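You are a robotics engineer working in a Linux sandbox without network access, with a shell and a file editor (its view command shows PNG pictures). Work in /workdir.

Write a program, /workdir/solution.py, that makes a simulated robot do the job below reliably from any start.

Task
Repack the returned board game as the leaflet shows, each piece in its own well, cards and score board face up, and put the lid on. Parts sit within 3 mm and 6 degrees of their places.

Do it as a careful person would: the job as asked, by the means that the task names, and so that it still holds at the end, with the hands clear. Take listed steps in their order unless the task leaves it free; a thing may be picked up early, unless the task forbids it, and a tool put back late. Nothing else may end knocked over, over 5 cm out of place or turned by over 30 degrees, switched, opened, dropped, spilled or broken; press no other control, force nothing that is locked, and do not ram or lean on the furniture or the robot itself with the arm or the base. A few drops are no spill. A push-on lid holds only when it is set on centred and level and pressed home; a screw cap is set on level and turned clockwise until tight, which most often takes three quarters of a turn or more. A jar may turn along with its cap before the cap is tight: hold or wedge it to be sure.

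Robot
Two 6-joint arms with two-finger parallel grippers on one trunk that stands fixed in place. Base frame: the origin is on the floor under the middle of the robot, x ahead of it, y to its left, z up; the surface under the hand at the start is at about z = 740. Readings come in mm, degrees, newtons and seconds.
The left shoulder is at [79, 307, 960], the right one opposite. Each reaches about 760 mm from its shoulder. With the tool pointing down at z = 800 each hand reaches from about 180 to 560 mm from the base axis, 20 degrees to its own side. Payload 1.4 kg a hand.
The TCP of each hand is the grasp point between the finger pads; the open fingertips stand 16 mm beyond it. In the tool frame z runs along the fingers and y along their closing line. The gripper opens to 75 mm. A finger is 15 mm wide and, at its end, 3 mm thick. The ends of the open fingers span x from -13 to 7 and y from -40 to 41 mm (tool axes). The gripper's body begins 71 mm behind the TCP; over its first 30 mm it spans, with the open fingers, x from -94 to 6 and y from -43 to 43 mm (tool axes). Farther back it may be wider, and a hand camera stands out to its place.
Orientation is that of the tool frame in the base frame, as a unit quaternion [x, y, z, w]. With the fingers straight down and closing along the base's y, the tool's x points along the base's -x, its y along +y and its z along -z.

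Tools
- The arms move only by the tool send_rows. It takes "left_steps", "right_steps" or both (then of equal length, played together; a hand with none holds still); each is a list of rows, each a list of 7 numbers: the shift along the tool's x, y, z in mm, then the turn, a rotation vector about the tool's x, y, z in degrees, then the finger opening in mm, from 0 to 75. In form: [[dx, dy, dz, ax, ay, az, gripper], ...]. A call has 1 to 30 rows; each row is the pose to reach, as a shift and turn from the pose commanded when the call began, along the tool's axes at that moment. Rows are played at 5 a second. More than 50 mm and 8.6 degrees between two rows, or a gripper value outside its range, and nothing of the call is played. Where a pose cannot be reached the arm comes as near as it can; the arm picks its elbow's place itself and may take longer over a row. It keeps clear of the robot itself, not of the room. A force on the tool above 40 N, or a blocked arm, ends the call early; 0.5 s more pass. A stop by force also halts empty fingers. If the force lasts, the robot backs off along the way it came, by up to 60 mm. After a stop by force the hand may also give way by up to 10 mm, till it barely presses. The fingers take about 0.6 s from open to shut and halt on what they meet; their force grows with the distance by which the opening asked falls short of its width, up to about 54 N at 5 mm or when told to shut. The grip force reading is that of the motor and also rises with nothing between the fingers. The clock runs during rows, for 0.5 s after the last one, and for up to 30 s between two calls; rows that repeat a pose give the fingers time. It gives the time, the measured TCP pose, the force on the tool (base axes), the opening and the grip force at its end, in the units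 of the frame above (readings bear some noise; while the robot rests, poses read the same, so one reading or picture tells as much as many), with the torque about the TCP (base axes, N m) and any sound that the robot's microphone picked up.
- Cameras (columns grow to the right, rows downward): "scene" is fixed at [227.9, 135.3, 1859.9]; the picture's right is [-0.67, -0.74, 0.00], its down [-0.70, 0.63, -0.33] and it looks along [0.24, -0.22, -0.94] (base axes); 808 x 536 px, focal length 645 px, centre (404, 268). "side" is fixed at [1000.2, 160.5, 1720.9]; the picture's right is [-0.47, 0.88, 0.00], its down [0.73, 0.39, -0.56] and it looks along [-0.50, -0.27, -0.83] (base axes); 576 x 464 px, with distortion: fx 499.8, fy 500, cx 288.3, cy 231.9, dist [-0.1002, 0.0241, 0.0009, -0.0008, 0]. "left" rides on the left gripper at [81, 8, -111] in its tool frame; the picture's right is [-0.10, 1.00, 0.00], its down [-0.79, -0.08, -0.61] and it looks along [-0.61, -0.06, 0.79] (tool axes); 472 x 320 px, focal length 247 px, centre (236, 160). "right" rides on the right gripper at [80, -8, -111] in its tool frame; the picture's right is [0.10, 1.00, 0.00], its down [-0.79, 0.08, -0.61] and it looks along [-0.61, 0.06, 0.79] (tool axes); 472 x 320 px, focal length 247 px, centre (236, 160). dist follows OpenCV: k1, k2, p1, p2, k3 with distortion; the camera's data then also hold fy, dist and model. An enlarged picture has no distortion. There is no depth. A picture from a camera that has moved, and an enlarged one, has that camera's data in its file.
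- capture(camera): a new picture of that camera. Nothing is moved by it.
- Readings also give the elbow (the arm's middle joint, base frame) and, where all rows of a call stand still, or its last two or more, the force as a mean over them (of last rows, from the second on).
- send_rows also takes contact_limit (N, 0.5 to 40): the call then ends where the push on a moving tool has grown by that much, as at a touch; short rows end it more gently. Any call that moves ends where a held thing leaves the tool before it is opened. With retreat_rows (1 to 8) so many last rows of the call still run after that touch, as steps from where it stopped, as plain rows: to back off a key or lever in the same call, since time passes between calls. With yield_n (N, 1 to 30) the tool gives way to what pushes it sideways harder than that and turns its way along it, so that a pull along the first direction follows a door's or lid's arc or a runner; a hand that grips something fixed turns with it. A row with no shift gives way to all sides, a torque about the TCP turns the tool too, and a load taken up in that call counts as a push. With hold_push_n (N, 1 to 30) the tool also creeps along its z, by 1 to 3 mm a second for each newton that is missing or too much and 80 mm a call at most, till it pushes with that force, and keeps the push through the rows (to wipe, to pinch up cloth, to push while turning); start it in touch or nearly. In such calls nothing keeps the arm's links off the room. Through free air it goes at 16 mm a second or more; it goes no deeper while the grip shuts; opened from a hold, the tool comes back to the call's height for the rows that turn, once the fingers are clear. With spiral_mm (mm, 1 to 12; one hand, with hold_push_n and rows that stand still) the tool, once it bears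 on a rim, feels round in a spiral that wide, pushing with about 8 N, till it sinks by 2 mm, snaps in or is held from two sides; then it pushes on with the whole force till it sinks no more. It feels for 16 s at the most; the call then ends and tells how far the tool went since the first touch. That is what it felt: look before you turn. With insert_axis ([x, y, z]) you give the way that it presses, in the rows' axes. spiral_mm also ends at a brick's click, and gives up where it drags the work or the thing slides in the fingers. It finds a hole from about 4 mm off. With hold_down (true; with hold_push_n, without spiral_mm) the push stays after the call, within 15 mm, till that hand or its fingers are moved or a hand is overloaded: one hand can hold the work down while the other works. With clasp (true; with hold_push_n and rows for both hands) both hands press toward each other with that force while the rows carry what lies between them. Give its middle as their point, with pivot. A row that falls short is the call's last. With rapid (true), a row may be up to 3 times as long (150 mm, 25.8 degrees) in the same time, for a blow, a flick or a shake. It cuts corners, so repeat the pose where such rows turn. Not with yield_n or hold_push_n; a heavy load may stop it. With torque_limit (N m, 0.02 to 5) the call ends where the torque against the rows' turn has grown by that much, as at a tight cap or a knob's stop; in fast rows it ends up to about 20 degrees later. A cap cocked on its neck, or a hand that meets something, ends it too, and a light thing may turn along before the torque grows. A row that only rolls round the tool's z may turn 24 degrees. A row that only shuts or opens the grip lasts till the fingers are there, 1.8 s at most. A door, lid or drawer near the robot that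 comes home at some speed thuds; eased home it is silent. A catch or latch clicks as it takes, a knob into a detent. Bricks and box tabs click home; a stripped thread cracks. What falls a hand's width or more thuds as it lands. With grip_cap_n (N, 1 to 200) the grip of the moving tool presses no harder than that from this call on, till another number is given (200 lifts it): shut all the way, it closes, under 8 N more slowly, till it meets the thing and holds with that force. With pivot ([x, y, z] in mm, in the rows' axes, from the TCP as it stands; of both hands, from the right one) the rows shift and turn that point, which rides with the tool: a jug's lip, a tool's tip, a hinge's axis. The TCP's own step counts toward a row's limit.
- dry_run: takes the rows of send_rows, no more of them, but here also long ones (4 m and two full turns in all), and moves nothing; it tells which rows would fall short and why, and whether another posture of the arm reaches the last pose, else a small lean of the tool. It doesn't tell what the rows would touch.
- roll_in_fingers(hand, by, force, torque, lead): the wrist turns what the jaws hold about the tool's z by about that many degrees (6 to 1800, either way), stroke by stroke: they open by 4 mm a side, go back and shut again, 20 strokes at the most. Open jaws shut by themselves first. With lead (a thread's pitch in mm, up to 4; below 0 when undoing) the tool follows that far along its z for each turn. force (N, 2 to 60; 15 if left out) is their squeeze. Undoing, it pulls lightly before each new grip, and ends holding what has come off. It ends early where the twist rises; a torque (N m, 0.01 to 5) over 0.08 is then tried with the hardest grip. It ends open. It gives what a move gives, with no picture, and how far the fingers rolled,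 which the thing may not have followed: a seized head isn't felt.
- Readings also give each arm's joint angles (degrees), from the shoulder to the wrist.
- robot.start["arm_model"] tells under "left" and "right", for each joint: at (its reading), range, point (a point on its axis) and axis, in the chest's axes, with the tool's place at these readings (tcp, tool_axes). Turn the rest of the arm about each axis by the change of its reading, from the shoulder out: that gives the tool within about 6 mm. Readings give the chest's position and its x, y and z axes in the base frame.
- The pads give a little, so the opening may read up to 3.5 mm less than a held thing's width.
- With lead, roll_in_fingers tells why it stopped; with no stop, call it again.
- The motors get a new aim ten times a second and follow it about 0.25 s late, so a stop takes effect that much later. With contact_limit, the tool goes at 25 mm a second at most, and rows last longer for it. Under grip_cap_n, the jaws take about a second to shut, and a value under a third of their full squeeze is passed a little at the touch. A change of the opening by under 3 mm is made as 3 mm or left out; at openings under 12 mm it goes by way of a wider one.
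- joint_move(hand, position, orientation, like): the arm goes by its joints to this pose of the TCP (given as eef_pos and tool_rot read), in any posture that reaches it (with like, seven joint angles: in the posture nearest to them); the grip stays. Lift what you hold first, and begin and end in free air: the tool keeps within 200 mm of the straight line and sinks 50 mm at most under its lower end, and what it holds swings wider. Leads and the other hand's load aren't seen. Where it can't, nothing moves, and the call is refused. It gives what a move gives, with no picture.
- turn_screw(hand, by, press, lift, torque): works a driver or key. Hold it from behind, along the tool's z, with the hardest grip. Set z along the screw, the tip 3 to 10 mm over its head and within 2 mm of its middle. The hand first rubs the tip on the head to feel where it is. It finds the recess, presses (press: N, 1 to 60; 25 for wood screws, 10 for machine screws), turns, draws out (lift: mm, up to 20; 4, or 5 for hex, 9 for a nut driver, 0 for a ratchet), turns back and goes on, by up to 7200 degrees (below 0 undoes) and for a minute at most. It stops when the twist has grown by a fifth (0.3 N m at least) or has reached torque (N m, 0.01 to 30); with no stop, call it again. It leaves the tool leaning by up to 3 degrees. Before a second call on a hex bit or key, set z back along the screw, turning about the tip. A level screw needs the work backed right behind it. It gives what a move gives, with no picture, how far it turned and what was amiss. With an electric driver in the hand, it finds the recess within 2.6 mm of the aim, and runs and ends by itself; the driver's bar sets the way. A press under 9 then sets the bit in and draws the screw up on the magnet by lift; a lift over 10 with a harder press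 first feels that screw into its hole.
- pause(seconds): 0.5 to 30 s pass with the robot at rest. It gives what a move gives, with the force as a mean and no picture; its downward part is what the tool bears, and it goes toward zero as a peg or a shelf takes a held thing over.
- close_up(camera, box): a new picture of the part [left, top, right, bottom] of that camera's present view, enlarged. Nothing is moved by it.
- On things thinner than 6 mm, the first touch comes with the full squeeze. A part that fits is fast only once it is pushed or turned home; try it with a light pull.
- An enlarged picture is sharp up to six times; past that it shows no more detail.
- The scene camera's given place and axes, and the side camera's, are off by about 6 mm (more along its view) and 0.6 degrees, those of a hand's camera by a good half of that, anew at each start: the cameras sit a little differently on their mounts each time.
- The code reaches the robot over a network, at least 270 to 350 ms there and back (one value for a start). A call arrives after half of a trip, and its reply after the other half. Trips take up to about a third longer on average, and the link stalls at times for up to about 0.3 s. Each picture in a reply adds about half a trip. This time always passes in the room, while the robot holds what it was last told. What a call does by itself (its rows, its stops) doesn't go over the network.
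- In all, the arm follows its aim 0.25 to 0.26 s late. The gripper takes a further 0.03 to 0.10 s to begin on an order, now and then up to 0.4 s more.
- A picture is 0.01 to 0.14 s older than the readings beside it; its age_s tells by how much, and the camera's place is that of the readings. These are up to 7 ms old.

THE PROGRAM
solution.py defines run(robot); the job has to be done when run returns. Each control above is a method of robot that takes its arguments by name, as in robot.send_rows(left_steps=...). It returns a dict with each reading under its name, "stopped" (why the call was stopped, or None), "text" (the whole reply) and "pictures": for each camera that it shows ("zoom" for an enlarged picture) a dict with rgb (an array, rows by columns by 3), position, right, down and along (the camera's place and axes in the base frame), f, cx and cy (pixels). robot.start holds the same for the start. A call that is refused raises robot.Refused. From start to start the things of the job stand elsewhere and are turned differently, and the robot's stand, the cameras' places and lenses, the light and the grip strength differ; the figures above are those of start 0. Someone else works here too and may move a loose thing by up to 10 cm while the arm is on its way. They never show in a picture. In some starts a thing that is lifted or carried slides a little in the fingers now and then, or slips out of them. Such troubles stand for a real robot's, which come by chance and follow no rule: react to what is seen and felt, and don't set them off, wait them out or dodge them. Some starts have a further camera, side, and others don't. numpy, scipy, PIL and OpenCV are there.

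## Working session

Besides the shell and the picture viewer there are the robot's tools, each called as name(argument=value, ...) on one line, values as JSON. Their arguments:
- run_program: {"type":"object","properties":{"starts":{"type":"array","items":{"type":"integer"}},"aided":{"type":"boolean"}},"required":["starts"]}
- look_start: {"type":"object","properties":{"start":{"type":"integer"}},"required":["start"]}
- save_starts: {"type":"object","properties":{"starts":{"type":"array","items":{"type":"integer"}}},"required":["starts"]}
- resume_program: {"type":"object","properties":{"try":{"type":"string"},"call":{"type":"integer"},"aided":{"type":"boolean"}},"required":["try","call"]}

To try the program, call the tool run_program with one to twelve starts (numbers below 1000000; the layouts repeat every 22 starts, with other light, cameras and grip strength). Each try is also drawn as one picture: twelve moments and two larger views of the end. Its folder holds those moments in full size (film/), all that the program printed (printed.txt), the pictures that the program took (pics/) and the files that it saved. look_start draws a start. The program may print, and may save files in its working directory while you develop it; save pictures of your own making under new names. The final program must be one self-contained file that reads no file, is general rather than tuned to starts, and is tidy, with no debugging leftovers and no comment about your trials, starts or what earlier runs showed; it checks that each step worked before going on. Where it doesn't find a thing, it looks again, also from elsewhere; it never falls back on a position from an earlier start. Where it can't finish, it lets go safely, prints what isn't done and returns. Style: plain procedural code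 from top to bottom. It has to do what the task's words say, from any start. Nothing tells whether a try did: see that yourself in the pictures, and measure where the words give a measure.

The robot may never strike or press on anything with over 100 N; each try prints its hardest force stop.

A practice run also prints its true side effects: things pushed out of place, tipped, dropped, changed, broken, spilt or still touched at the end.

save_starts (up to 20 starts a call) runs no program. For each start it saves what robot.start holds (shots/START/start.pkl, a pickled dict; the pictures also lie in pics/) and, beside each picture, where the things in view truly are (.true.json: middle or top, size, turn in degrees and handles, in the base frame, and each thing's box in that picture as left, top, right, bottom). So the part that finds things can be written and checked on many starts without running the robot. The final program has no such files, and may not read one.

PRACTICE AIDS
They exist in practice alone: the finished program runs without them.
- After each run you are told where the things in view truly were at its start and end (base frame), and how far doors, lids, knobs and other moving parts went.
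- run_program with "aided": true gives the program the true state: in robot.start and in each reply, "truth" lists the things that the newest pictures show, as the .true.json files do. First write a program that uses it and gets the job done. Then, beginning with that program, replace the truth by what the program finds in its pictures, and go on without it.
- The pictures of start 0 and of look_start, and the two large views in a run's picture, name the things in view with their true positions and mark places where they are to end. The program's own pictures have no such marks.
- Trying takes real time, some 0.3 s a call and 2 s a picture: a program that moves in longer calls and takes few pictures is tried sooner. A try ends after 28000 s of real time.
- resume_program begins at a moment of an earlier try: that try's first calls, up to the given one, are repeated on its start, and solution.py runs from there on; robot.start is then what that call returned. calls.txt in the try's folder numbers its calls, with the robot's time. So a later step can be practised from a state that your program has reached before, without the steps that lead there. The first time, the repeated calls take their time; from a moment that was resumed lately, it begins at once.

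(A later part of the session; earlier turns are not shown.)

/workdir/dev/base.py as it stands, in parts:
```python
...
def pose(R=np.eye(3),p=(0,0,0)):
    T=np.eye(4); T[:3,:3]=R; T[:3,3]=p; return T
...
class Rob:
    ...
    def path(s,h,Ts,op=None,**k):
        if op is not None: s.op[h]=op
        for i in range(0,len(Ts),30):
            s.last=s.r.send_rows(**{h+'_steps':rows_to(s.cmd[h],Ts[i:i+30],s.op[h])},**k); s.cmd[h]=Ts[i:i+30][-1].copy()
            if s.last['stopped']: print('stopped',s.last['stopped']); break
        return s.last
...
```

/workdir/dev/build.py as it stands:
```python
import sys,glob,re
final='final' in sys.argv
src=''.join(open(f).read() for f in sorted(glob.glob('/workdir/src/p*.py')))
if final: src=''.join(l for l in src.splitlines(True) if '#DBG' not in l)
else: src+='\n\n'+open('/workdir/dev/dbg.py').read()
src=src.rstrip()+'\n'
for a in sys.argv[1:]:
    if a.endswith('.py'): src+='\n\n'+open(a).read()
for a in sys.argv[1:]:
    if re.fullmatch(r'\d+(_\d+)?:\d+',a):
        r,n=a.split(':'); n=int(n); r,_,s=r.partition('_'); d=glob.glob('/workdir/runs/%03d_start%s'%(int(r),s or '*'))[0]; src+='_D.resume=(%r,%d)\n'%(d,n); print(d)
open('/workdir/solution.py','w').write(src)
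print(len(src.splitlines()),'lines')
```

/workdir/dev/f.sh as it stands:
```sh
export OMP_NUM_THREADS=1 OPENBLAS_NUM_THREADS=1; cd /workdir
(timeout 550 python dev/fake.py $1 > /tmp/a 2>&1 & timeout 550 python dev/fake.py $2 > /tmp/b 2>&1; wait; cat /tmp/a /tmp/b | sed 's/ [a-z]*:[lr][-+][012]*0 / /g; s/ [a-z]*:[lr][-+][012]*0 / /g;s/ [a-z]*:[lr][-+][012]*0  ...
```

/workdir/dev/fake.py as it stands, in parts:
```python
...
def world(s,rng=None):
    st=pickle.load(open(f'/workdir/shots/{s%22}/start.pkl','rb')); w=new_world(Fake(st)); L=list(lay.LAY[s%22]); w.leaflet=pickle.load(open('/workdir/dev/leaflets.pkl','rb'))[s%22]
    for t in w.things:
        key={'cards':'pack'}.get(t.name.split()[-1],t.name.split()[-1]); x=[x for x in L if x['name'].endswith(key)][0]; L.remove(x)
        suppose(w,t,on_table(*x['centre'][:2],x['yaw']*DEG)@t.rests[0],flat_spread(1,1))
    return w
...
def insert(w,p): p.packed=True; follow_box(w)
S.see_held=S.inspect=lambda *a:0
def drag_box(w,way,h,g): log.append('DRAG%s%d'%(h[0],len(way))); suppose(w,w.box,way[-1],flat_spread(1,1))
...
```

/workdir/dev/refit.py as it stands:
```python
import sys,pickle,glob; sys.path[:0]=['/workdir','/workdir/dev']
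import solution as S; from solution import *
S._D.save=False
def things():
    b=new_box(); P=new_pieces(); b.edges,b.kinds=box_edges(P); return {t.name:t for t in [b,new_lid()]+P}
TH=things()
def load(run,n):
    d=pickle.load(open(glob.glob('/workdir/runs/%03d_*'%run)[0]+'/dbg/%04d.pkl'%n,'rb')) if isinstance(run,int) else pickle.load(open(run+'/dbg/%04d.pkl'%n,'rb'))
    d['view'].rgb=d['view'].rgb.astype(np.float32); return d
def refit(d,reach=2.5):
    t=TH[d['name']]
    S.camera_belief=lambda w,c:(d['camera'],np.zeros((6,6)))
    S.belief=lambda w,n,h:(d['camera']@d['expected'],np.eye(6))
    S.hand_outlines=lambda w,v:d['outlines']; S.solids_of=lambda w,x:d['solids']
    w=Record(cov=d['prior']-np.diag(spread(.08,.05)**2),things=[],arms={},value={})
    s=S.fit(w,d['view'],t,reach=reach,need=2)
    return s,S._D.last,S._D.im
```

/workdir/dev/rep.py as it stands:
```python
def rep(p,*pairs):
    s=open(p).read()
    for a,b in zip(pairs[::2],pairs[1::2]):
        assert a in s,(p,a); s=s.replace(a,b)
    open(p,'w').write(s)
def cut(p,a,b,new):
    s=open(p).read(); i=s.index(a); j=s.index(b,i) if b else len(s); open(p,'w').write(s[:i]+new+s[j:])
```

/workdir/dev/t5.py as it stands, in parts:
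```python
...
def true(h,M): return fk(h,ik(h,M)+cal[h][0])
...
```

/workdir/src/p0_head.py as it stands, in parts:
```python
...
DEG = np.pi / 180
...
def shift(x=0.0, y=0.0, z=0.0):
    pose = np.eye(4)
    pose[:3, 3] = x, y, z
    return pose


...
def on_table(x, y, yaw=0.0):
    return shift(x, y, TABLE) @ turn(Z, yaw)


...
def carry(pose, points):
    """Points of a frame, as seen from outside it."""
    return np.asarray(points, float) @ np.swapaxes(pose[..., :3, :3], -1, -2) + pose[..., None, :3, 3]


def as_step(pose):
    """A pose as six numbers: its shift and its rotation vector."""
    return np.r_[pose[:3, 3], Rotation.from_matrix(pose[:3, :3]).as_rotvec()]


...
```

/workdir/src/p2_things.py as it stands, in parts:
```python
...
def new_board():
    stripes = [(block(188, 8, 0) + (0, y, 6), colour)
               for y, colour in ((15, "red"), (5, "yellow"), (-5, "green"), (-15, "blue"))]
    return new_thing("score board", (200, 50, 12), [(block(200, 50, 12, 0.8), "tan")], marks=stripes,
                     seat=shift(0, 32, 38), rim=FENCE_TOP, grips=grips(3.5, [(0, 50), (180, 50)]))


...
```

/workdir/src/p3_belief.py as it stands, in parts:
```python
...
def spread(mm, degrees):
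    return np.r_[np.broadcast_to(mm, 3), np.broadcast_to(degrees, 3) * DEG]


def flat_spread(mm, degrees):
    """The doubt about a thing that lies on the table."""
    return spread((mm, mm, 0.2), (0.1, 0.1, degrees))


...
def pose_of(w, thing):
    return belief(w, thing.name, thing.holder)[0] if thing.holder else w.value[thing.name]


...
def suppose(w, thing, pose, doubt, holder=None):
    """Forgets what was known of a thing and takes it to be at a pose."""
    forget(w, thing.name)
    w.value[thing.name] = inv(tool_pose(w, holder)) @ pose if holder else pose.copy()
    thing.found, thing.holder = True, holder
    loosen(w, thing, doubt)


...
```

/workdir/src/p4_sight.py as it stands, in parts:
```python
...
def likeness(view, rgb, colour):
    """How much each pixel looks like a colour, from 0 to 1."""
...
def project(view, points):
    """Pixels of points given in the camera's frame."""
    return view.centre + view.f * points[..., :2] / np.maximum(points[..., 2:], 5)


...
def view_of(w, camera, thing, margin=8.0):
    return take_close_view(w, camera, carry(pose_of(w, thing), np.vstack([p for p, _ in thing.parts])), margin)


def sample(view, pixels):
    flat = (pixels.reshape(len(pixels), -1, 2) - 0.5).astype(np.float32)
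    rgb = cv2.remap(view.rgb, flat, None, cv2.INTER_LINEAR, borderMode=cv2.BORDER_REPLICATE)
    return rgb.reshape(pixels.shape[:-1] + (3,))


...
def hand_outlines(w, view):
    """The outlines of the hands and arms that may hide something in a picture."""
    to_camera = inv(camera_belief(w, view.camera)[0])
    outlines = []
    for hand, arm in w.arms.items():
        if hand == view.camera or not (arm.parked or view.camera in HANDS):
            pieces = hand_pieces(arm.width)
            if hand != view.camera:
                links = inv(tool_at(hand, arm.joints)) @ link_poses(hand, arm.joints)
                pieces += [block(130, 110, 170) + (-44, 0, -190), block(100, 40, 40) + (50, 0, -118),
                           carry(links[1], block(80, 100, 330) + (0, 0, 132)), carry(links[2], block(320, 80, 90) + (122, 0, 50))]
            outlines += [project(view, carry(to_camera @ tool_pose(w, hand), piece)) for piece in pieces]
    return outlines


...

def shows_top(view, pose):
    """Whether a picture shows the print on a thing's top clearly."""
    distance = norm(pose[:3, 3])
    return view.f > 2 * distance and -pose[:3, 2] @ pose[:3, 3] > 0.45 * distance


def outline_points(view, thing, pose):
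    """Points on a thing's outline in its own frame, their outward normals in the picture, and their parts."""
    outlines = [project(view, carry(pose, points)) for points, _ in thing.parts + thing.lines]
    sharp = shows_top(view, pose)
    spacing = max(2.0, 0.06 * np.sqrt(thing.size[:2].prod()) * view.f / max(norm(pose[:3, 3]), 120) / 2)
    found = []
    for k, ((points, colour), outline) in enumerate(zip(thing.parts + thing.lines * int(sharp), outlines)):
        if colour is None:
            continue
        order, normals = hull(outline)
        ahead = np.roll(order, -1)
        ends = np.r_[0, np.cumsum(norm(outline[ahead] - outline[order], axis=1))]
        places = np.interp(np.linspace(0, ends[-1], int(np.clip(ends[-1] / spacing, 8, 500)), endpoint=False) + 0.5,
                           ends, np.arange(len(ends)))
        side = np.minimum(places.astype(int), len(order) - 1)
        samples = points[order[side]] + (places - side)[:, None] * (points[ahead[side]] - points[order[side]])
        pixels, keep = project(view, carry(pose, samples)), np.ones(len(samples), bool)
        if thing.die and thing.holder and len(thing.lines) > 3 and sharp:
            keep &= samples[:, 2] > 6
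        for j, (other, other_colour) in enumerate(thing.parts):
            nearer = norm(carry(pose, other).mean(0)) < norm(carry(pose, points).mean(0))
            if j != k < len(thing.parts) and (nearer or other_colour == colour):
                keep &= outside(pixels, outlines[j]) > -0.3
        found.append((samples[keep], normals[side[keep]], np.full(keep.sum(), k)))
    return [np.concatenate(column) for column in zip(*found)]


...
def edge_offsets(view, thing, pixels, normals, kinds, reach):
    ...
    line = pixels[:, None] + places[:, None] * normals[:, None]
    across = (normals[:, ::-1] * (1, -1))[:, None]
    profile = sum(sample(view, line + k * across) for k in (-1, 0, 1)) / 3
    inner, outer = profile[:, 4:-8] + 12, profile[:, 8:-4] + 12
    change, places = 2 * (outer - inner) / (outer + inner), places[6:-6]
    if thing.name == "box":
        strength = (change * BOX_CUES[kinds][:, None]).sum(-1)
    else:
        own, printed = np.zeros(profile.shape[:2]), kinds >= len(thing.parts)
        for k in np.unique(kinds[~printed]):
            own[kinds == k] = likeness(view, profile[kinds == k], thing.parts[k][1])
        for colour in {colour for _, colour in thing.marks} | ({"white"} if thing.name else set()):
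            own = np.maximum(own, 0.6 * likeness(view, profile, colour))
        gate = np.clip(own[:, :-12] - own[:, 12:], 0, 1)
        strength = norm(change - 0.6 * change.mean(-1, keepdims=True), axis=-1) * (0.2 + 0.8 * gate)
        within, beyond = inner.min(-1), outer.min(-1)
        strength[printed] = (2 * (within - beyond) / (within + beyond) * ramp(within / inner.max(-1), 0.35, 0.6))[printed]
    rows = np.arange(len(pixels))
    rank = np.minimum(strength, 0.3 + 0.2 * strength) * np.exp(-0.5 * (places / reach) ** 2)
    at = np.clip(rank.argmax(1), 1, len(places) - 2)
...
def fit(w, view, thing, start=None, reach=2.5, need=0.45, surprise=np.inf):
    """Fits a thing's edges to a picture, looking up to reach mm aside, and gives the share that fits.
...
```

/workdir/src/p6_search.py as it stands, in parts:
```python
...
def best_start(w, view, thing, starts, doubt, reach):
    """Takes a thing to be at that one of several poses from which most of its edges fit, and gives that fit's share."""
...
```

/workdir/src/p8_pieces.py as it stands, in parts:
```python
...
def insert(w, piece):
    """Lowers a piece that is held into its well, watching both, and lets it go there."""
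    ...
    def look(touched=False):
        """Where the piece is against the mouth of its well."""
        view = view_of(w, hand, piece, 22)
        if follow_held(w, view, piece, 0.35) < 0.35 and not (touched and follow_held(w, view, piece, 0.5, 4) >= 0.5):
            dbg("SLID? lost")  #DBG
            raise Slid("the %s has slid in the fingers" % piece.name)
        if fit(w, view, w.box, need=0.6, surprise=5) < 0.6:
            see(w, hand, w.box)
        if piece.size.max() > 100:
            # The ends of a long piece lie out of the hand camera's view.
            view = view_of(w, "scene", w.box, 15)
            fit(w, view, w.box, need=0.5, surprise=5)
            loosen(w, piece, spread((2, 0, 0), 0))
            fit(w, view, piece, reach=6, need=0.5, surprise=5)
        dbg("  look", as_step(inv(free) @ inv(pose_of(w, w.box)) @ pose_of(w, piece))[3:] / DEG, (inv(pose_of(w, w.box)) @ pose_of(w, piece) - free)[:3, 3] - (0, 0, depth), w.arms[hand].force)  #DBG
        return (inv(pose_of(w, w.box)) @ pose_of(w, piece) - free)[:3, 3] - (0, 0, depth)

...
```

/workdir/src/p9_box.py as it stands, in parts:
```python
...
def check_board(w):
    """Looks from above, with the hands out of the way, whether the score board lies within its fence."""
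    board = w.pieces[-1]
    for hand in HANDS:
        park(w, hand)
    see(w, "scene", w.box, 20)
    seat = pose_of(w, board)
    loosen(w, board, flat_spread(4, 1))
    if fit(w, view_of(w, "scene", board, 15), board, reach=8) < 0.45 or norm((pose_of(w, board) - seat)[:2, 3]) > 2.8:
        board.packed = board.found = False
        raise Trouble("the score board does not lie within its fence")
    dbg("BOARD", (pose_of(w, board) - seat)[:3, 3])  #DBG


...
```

View /workdir/v/a.png

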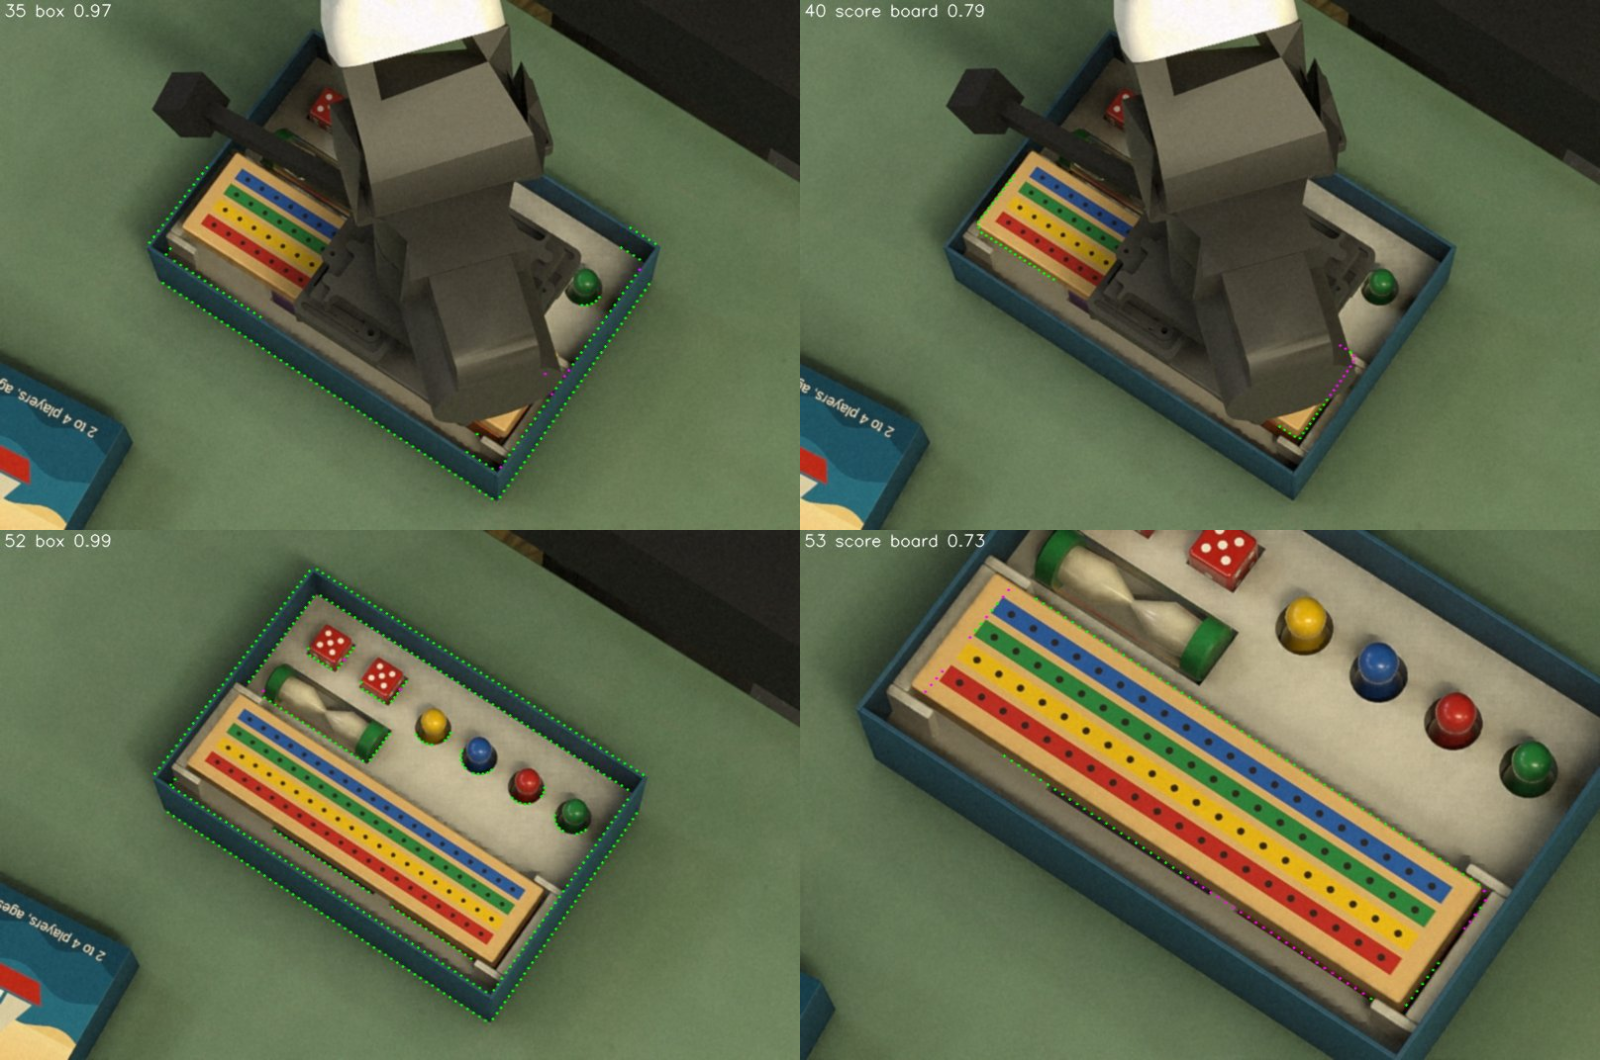

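```bash
cd /workdir && cat > /tmp/e.py <<'E'
import sys; sys.path.insert(0,'dev')
from rep import *
p='src/p4_sight.py'
cut(p,'def shows_top(','def outline_points','''def shows_top(view, pose, pixels_per_mm=2):
    """Whether a picture shows the print on a thing's top clearly."""
    distance = norm(pose[:3, 3])
    return view.f > pixels_per_mm * distance and -pose[:3, 2] @ pose[:3, 3] > 0.45 * distance


''')
rep(p,'    sharp = shows_top(view, pose)\n','    sharp = shows_top(view, pose, 2 if thing.size.max() < 100 else 0.8)\n',
'''        own, printed = np.zeros(profile.shape[:2]), kinds >= len(thing.parts)
        for k in np.unique(kinds[~printed]):
            own[kinds == k] = likeness(view, profile[kinds == k], thing.parts[k][1])
''','''        colours = np.array([colour for _, colour in thing.parts + thing.lines])[kinds]
        own, printed = np.zeros(profile.shape[:2]), colours == "white"
        for colour in set(colours):
            own[colours == colour] = likeness(view, profile[colours == colour], colour)
''')
rep('src/p2_things.py','"tan")], marks=stripes,\n                     seat=','"tan")], marks=stripes,\n                     lines=[stripes[0], stripes[3]], seat=')
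cut('src/p9_box.py','    seat = pose_of(w, board)\n','        board.packed = board.found','''    seat, view = pose_of(w, board), view_of(w, "scene", board, 15)
    best_start(w, view, board, [seat @ shift(x) for x in (0, -3, 3, -6, 6)], spread((1.5, 1.5, 2), 0.7), 2)
    if fit(w, view, board) < 0.45 or norm((pose_of(w, board) - seat)[:2, 3]) > 2.8:
''')
E
python /tmp/e.py && python dev/build.py; cat > dev/tt.py <<'E'
from refit import *
ims=[]
for r,ns in (('036_start14',(24,26,27,37,40,44,48,51,53)),('035_start14',(309,320,324))):
  for n in ns:
    d=load('/workdir/runs/'+r,n)
    if n==53: d['prior']=np.diag(spread((1.5,1.5,2),0.7)**2)
    s,L,im=refit(d,6 if n in (40,44,48) else 2.5)
    st=as_step(inv(L['expected'])@L['pose'])/spread(1,1)
    print(n,d['view'].camera,round(d['share'],2),round(s,2),len(L['points']),st,as_step(inv(d['expected'])@d['pose'])/spread(1,1))
    if n in (24,37,40,51,53,324): ims.append(cv2.resize(im,(600,400)))
cv2.imwrite('/workdir/v/a.png',np.vstack([np.hstack(ims[:3]),np.hstack(ims[3:])]))
E
python dev/tt.py
```

```text
2475 lines
24 right 1.0 0.98 376 [-1.36 -0.54 -0.34 -0.06  0.07 -0.09] [-1.31 -0.62 -0.14 -0.03  0.07 -0.06]
26 right 1.0 1.0 314 [ 0.29  0.14  0.26 -0.06  0.02 -0.02] [-0.03  0.03 -0.11  0.01  0.02 -0.  ]
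27 right 0.93 0.96 278 [-0.02 -0.17  0.85 -0.61  0.45 -0.17] [-0.   -0.49  0.03 -0.07 -0.15  0.03]
37 right 0.93 0.95 277 [-0.19  0.02  0.92  0.87  0.33  0.05] [-0.09  0.23  0.2   0.    0.58 -0.  ]
40 scene 0.79 0.68 82 [-0.59  0.08  0.89 -0.86 -0.92 -0.08] [-0.76  0.01  1.12  0.21 -1.02 -0.13]
44 scene 0.72 0.41 82 [-0.36  0.11  0.67 -0.74 -0.69 -0.02] [-0.51  0.07  1.01  0.3  -0.95 -0.16]
48 scene 0.73 0.51 81 [-0.17  0.04  1.02 -0.31 -0.55  0.07] [ 0.28 -0.02  1.4   0.54 -0.85 -0.04]
51 right 1.0 0.96 367 [ 0.66 -0.05  0.18  0.46  0.4  -0.19] [ 0.3   0.03 -0.5  -0.24  0.57 -0.22]
53 scene 0.73 0.91 415 [ 0.63  0.39  1.15  1.14 -0.45  0.08] [-1.42  0.18 -0.49  0.05  6.72 -2.09]
309 right 0.9 0.91 329 [ 1.93 -0.21  0.47 -0.57  0.34 -0.18] [ 4.61 -0.58 -0.97  0.01 -0.44  0.05]
320 right 0.95 0.94 325 [ 1.06 -0.05  0.98  0.18  0.12  0.04] [ 0.35  0.03 -0.12  0.04  0.22 -0.02]
324 right 0.9 0.8 369 [-0.16 -0.54  1.87  0.14  2.48 -0.23] [-0.42 -0.55  0.4  -0.08  2.5  -0.24]
```

View /workdir/v/a.png

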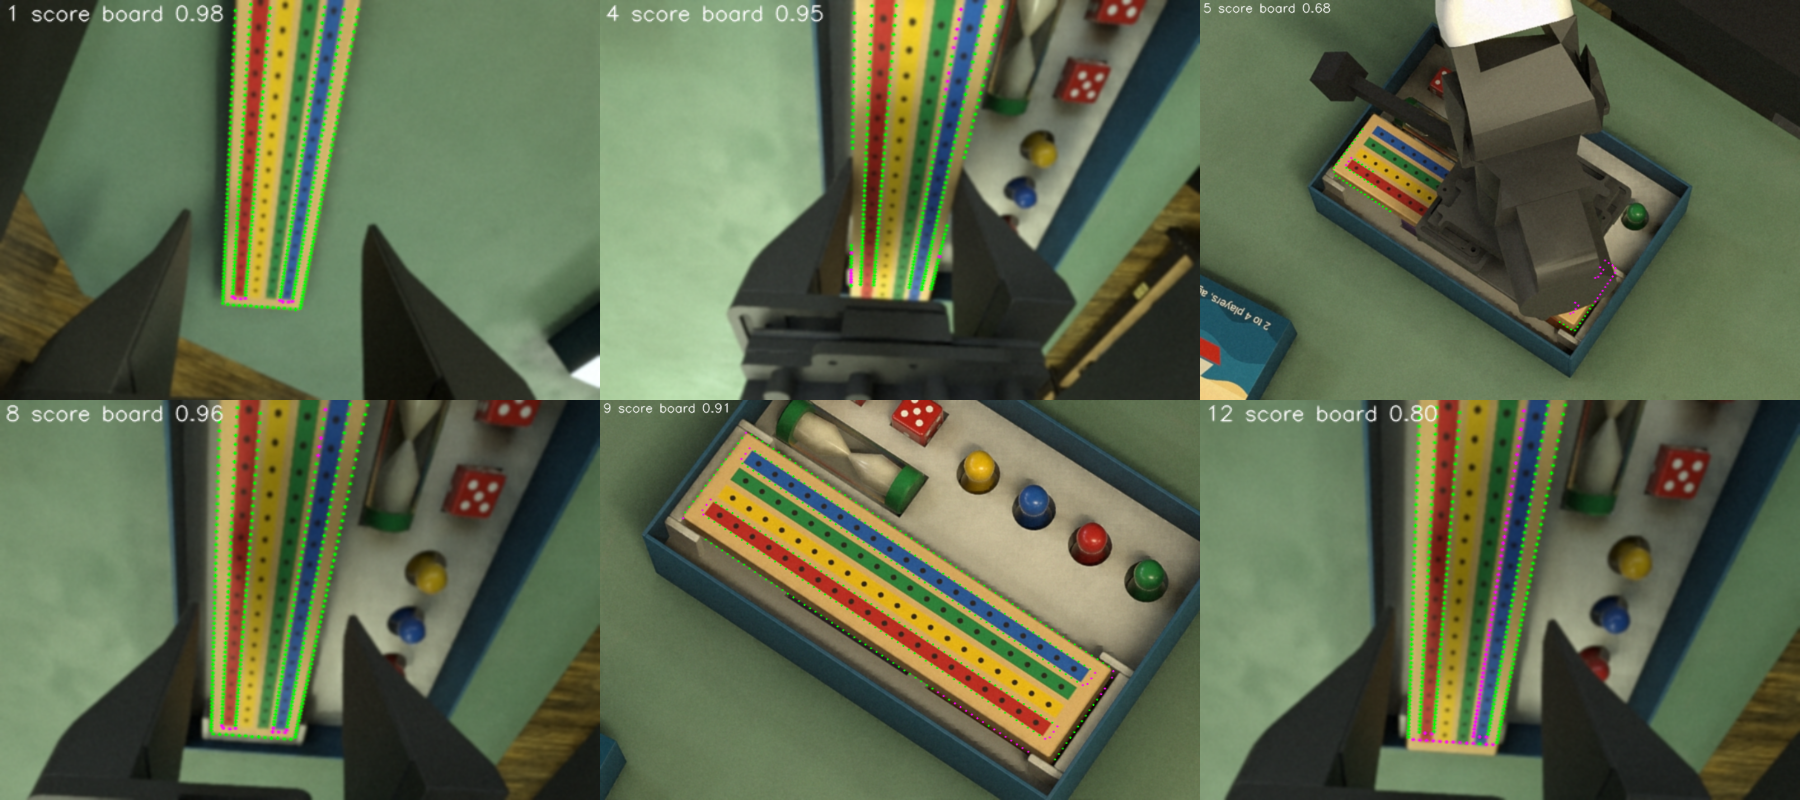

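```bash
cd /workdir && cat > dev/tt.py <<'E'
from refit import *
import json
ims=[]
for r,n in (('036_start14',53),('036_start14',24),('035_start14',None),('035_start5',None),('035_start12',None)):
    if n is None:
        n=[int(l.split()[1]) for l in open('/workdir/runs/%s/log.txt'%r) if 'fit' in l and 'scene score' in l][0]
    d=load('/workdir/runs/'+r,n)
    pose=d['expected'] if n==53 else d['pose']
    g=np.stack(np.meshgrid(np.arange(-112,112.01,.125),np.arange(30,-30.01,-.25),[6.]),-1)[:,:,0]
    im=sample(d['view'],project(d['view'],carry(pose,g)))
    for x in (-100,-92,92,100): im[::8,int((x+112)*8)]=(255,0,255)
    for y in (25,19,11,-11,-19,-25): im[int((30-y)*4),::16]=(255,0,255)
    ims.append(im[...,::-1])
cv2.imwrite('/workdir/v/a.png',np.vstack(ims))
print([x for x in json.load(open(glob.glob('/workdir/shots/0/pics/*scene.true.json')[0])) if 'score' in str(x)])
E
python dev/tt.py
```

```text
[][ WARN:0@0.430] global loadsave.cpp:1063 imwrite_ Unsupported depth image for selected encoder is fallbacked to CV_8U.
```

View /workdir/v/a.png

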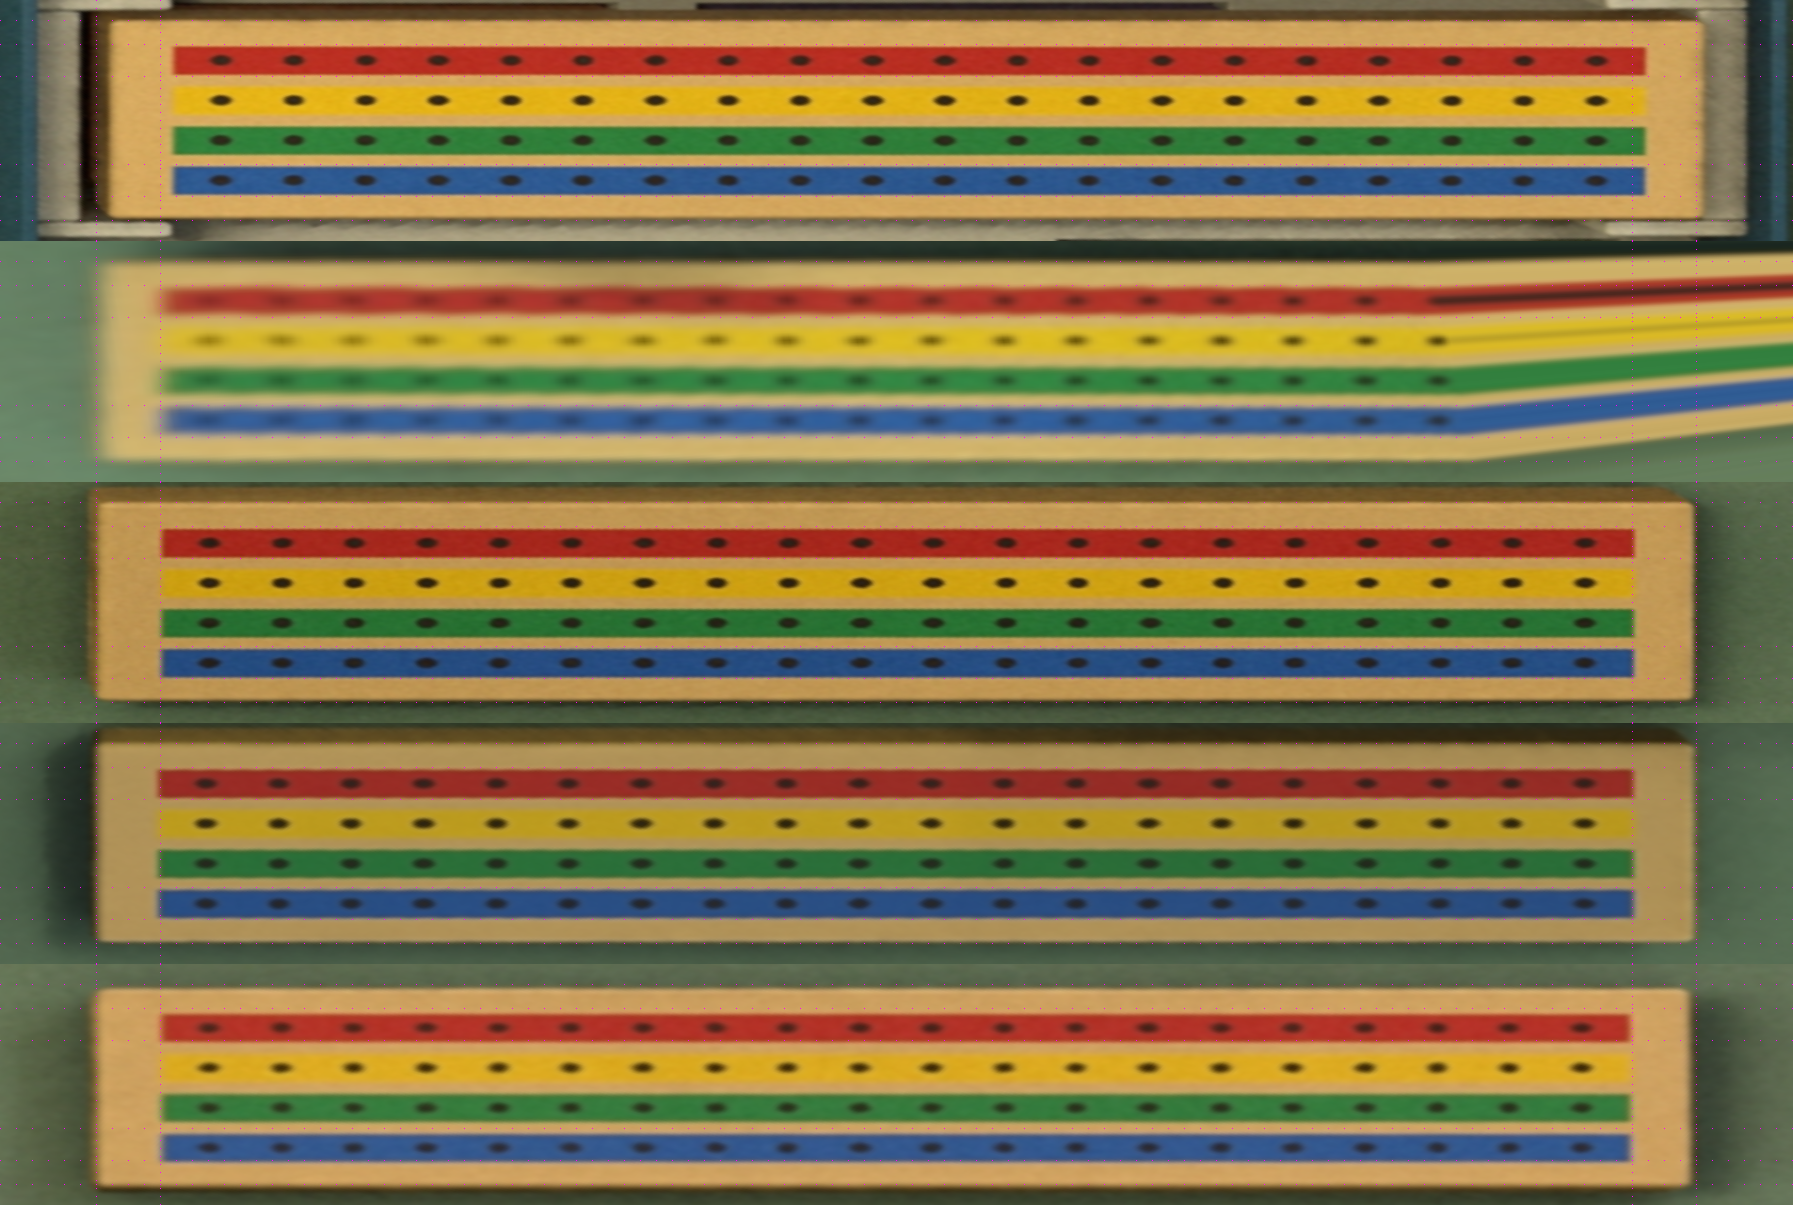

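```bash
cd /workdir && sed -i 's/block(188, 8, 0)/block(184, 7, 0)/' src/p2_things.py && python dev/build.py; cat > dev/tt.py <<'E'
from refit import *
ims=[]
for r,ns in (('036_start14',(24,26,27,37,40,44,48,51,53)),('035_start14',(309,320,324))):
  for n in ns:
    d=load('/workdir/runs/'+r,n)
    if n==53: d['prior']=np.diag(spread((1.5,1.5,2),0.7)**2)
    s,L,im=refit(d,4 if n in (40,44,48) else 2.5)
    st=as_step(inv(L['expected'])@L['pose'])/spread(1,1)
    print(n,d['view'].camera,round(d['share'],2),round(s,2),len(L['points']),st,as_step(inv(d['expected'])@d['pose'])/spread(1,1))
    if n in (44,48): ims.append(cv2.resize(im[100:450,130:650],None,fx=1.7,fy=1.7))
cv2.imwrite('/workdir/v/a.png',np.hstack(ims))
E
python dev/tt.py
```

```text
2475 lines
24 right 1.0 1.0 372 [-1.36 -0.54 -0.26 -0.06  0.06 -0.07] [-1.31 -0.62 -0.14 -0.03  0.07 -0.06]
26 right 1.0 1.0 313 [ 0.34  0.16  0.34 -0.07 -0.   -0.01] [-0.03  0.03 -0.11  0.01  0.02 -0.  ]
27 right 0.93 0.96 277 [-0.02 -0.15  0.98 -0.65  0.19 -0.11] [-0.   -0.49  0.03 -0.07 -0.15  0.03]
37 right 0.93 0.97 273 [-0.2   0.    1.12  0.89  0.08  0.03] [-0.09  0.23  0.2   0.    0.58 -0.  ]
40 scene 0.79 0.67 78 [ 0.13  0.19  0.45 -0.4  -0.69 -0.17] [-0.76  0.01  1.12  0.21 -1.02 -0.13]
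44 scene 0.72 0.76 78 [ 1.17  0.02  0.23 -0.05 -0.17  0.04] [-0.51  0.07  1.01  0.3  -0.95 -0.16]
48 scene 0.73 0.77 73 [ 1.83  0.08  0.34 -0.31 -0.32  0.02] [ 0.28 -0.02  1.4   0.54 -0.85 -0.04]
51 right 1.0 0.99 362 [ 0.65 -0.07  0.52  0.45  0.19 -0.2 ] [ 0.3   0.03 -0.5  -0.24  0.57 -0.22]
53 scene 0.73 0.91 409 [ 0.56  0.49  1.72  0.86 -0.24  0.02] [-1.42  0.18 -0.49  0.05  6.72 -2.09]
309 right 0.9 0.91 322 [ 0.69 -0.17  0.7  -0.53  0.18 -0.14] [ 4.61 -0.58 -0.97  0.01 -0.44  0.05]
320 right 0.95 0.98 321 [ 1.17 -0.05  1.28  0.21 -0.03  0.02] [ 0.35  0.03 -0.12  0.04  0.22 -0.02]
324 right 0.9 0.96 364 [-0.04 -0.55  2.81  0.45  2.34 -0.24] [-0.42 -0.55  0.4  -0.08  2.5  -0.24]
```

View /workdir/v/a.png

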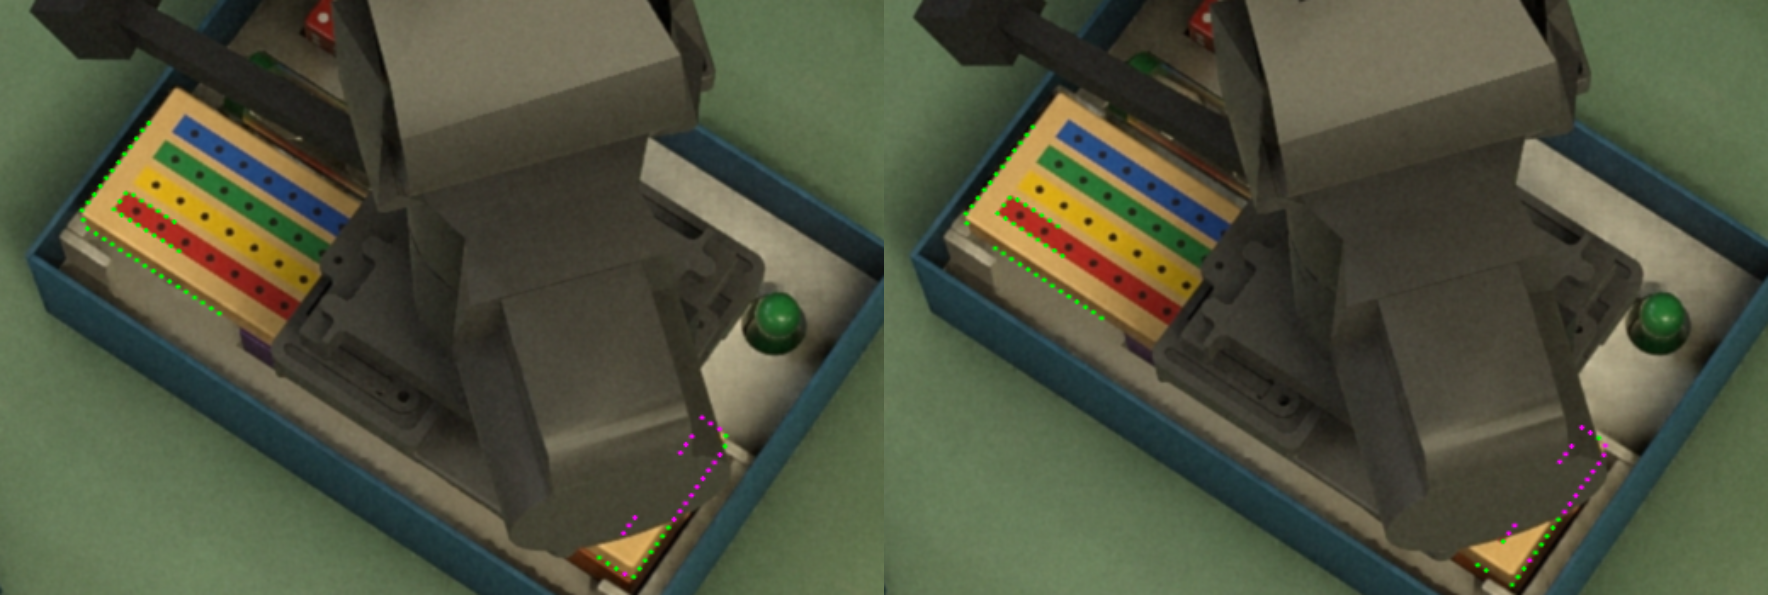

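```bash
cd /workdir && sed -i 's/block(200, 50, 12, 0.8)/block(200, 50, 12, 1.4)/' src/p2_things.py && sed -i 's/block(130, 110, 170) + (-44, 0, -190)/block(140, 120, 220) + (-56, 0, -210)/' src/p4_sight.py && sed -i 's/fit(w, view, piece, reach=6, need=0.5, surprise=5)/fit(w, view, piece, reach=5, need=0.5, surprise=5)/' src/p8_pieces.py && python dev/build.py && python dev/tt.py | cut -c1-70 && python - <<'E'
import re
s=open('/workdir/dev/fake.py').read()
s=s.replace("suppose(w,t,on_table(*x['centre'][:2],x['yaw']*DEG)@t.rests[0],flat_spread(1,1))","j=np.random.default_rng(s*99+len(L)).uniform(-1,1,3)*(7,7,3)*(s>=22); suppose(w,t,on_table(*(x['centre'][:2]+j[:2]),(x['yaw']+j[2])*DEG)@t.rests[0],flat_spread(1,1))")
s=s.replace("S.see_held=S.inspect=","S.see_held=S.inspect=S.check_board=")
open('/workdir/dev/fake.py','w').write(s)
E
sh dev/f.sh "22 24 26 28 30 32 34 36 38 40 42" "23 25 27 29 31 33 35 37 39 41 43"
```

```text
2475 lines
24 right 1.0 1.0 371 [-1.56 -0.55 -0.22 -0.09  0.07 -0.08] [-1.31 -0.6
26 right 1.0 1.0 313 [ 0.34  0.15  0.4  -0.1  -0.02  0.  ] [-0.03  0.0
27 right 0.93 0.98 278 [-0.02 -0.17  0.98 -0.86  0.12 -0.1 ] [-0.   -0
37 right 0.93 0.98 275 [-0.21  0.01  1.15  0.98  0.12  0.03] [-0.09  0
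40 scene 0.79 0.71 78 [ 0.36  0.12  0.53 -0.02 -0.57 -0.07] [-0.76  0.
44 scene 0.72 0.77 75 [ 1.2   0.02  0.23  0.05 -0.21  0.07] [-0.51  0.
48 scene 0.73 0.72 71 [ 1.93  0.11  0.2  -0.17 -0.36  0.02] [ 0.28 -0.
51 right 1.0 0.99 362 [ 0.59 -0.06  0.58  0.63  0.23 -0.2 ] [ 0.3   0.
53 scene 0.73 0.97 408 [ 0.45  0.67  2.27  1.   -0.22  0.02] [-1.42  0
309 right 0.9 0.93 322 [ 0.83 -0.19  0.69 -0.76  0.12 -0.13] [ 4.61 -0
320 right 0.95 0.97 321 [ 1.13 -0.05  1.32  0.22  0.01  0.02] [ 0.35  
324 right 0.9 0.95 363 [-0.21 -0.56  2.98  0.46  2.37 -0.23] [-0.42 -0
22 30s [310.   0.] fir:r+0> DRAGr30 DRAGl50 ora:r+54> tim:l+54>^ blu:l+32> PULLr50 [ 490. -100.] LID 0.5 [12, 0]
24 18s [310.   0.] gre:l+0> red:l+0> DRAGl50 tim:l+54>^ sco:r+0 PULLr50 [ 490. -100.] LID 0.5 [12, 0]
26 21s [310. -40.] tub:r+0> DRAGr50 tim:l+54>^ fir:r+42> sec:l+49> sco:r+0> PULLr50 [ 490. -100.] LID 0.5 [12, 0]
28 25s [310. -80.] gre:r+0> DRAGr50 pur:l+42> tub:r+42> tim:l-45>^ yel:l+42> sco:r+10> PULLr50 [ 490. -100.] LID 0.5 [12, 0]
30 29s [310.   0.] tim:r+54>^ DRAGr46 DRAGl50 pur:l+42> tub:r+54> fir:l+32> red:r+54> PULLr50 [ 490. -100.] LID 0.5 [12, 0]
32 10s [310. -40.] DRAGr50 ora:r+49> tim:l+54>^ sco:r+0 PULLr50 [ 490. -100.] LID 0.5 [12, 0]
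34 12s [310. -40.] DRAGl50 tim:l-45>^ fir:l+54> sec:l+49> gre:l+32> red:l+32> yel:l+42> PULLr50 [ 490. -100.] LID 0.5 [12, 0]
36 55s [310.   0.] ora:l+0> red:l+0> blu:r+20> sco:r+0> DRAGl44 DRAGl50 tim:l-45>^ gre:l+42> PULLr50 [ 490. -100.] LID 0.5 [12, 0]
38 15s [310.   0.] blu:l+0> DRAGr50 tim:l+54>^ fir:r+42> PULLl50 [668. 191.] sec:l+42> gre:l+42> PULLr50 [ 490. -100.] LID 0.5 [12, 0]
40 14s [310. -80.] DRAGl50 pur:l+42> tim:l+54>^ red:l+42> PULLr50 [ 490. -100.] LID 0.5 [12, 0]
42 25s [310.   0.] sec:l+0> red:r+0> sco:r+0> DRAGr50 tub:r+49> tim:l+54>^ yel:r+42> PULLr50 [ 490. -100.] LID 0.5 [12, 0]
23 26s [310.   0.] fir:r+0> sec:r+0> yel:l+0> DRAGr50 tub:r+42> tim:l-36>^ sco:r+0 PULLr50 [ 490. -100.] LID 0.5 [12, 0]
25 12s [310.   0.] DRAGr50 PULLl50 [635. 110.] ora:l+42> tim:l-45>^ red:l+32> PULLr50 [ 490. -100.] LID 0.5 [12, 0]
27 15s [310.   0.] sco:r+0> DRAGr50 tub:l+32> tim:l-45>^ gre:l+32> blu:l+42> PULLr50 [ 490. -100.] LID 0.5 [12, 0]
29 22s [310. -40.] sec:r+0> red:l+0> DRAGr50 PULLl50 [605. 142.] ora:l+32> tim:r+54>^ sco:r-10 PULLr50 [ 490. -100.] LID 0.5 [12, 0]
31 13s [310.   0.] DRAGr50 tub:l+32> tim:l+54>^ fir:r+49> red:r+49> sco:r+0> PULLr50 [ 490. -100.] LID 0.5 [12, 0]
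33 19s [310.  40.] gre:l+0> blu:l+0> DRAGl50 ora:l+32> pur:l+42> tim:l+58>^ sco:r+0 PULLr50 [ 490. -100.] LID 0.5 [12, 0]
35 12s [310.   0.] DRAGr50 tub:l+58> tim:l-45>^ fir:r+42> sec:r+54> gre:l+32> PULLr50 [ 490. -100.] LID 0.5 [12, 0]
37 10s [310.   0.] DRAGr50 tim:l+54>^ gre:l+32> red:l+58> PULLr50 [ 490. -100.] LID 0.5 [12, 0]
39 18s [310. -80.] tim:r+54>^ DRAGr50 ora:r+42> pur:l+42> blu:l+0 yel:l+42> sco:r+20> PULLr50 [ 490. -100.] LID 0.5 [12, 0]
41 17s [310.   0.] sec:l+0> DRAGr50 ora:l+42> tim:r+54>^ sco:r+10 PULLr50 [ 490. -100.] LID 0.5 [12, 0]
43 34s [310.   0.] yel:r+0> sco:r-10> DRAGl31 DRAGl50 PULLl50 [658. 371.] ora:l+42> tim:l+54>^ sco:r+0 PULLr50 [ 490. -100.] LID 0.5 [12, 0]
```

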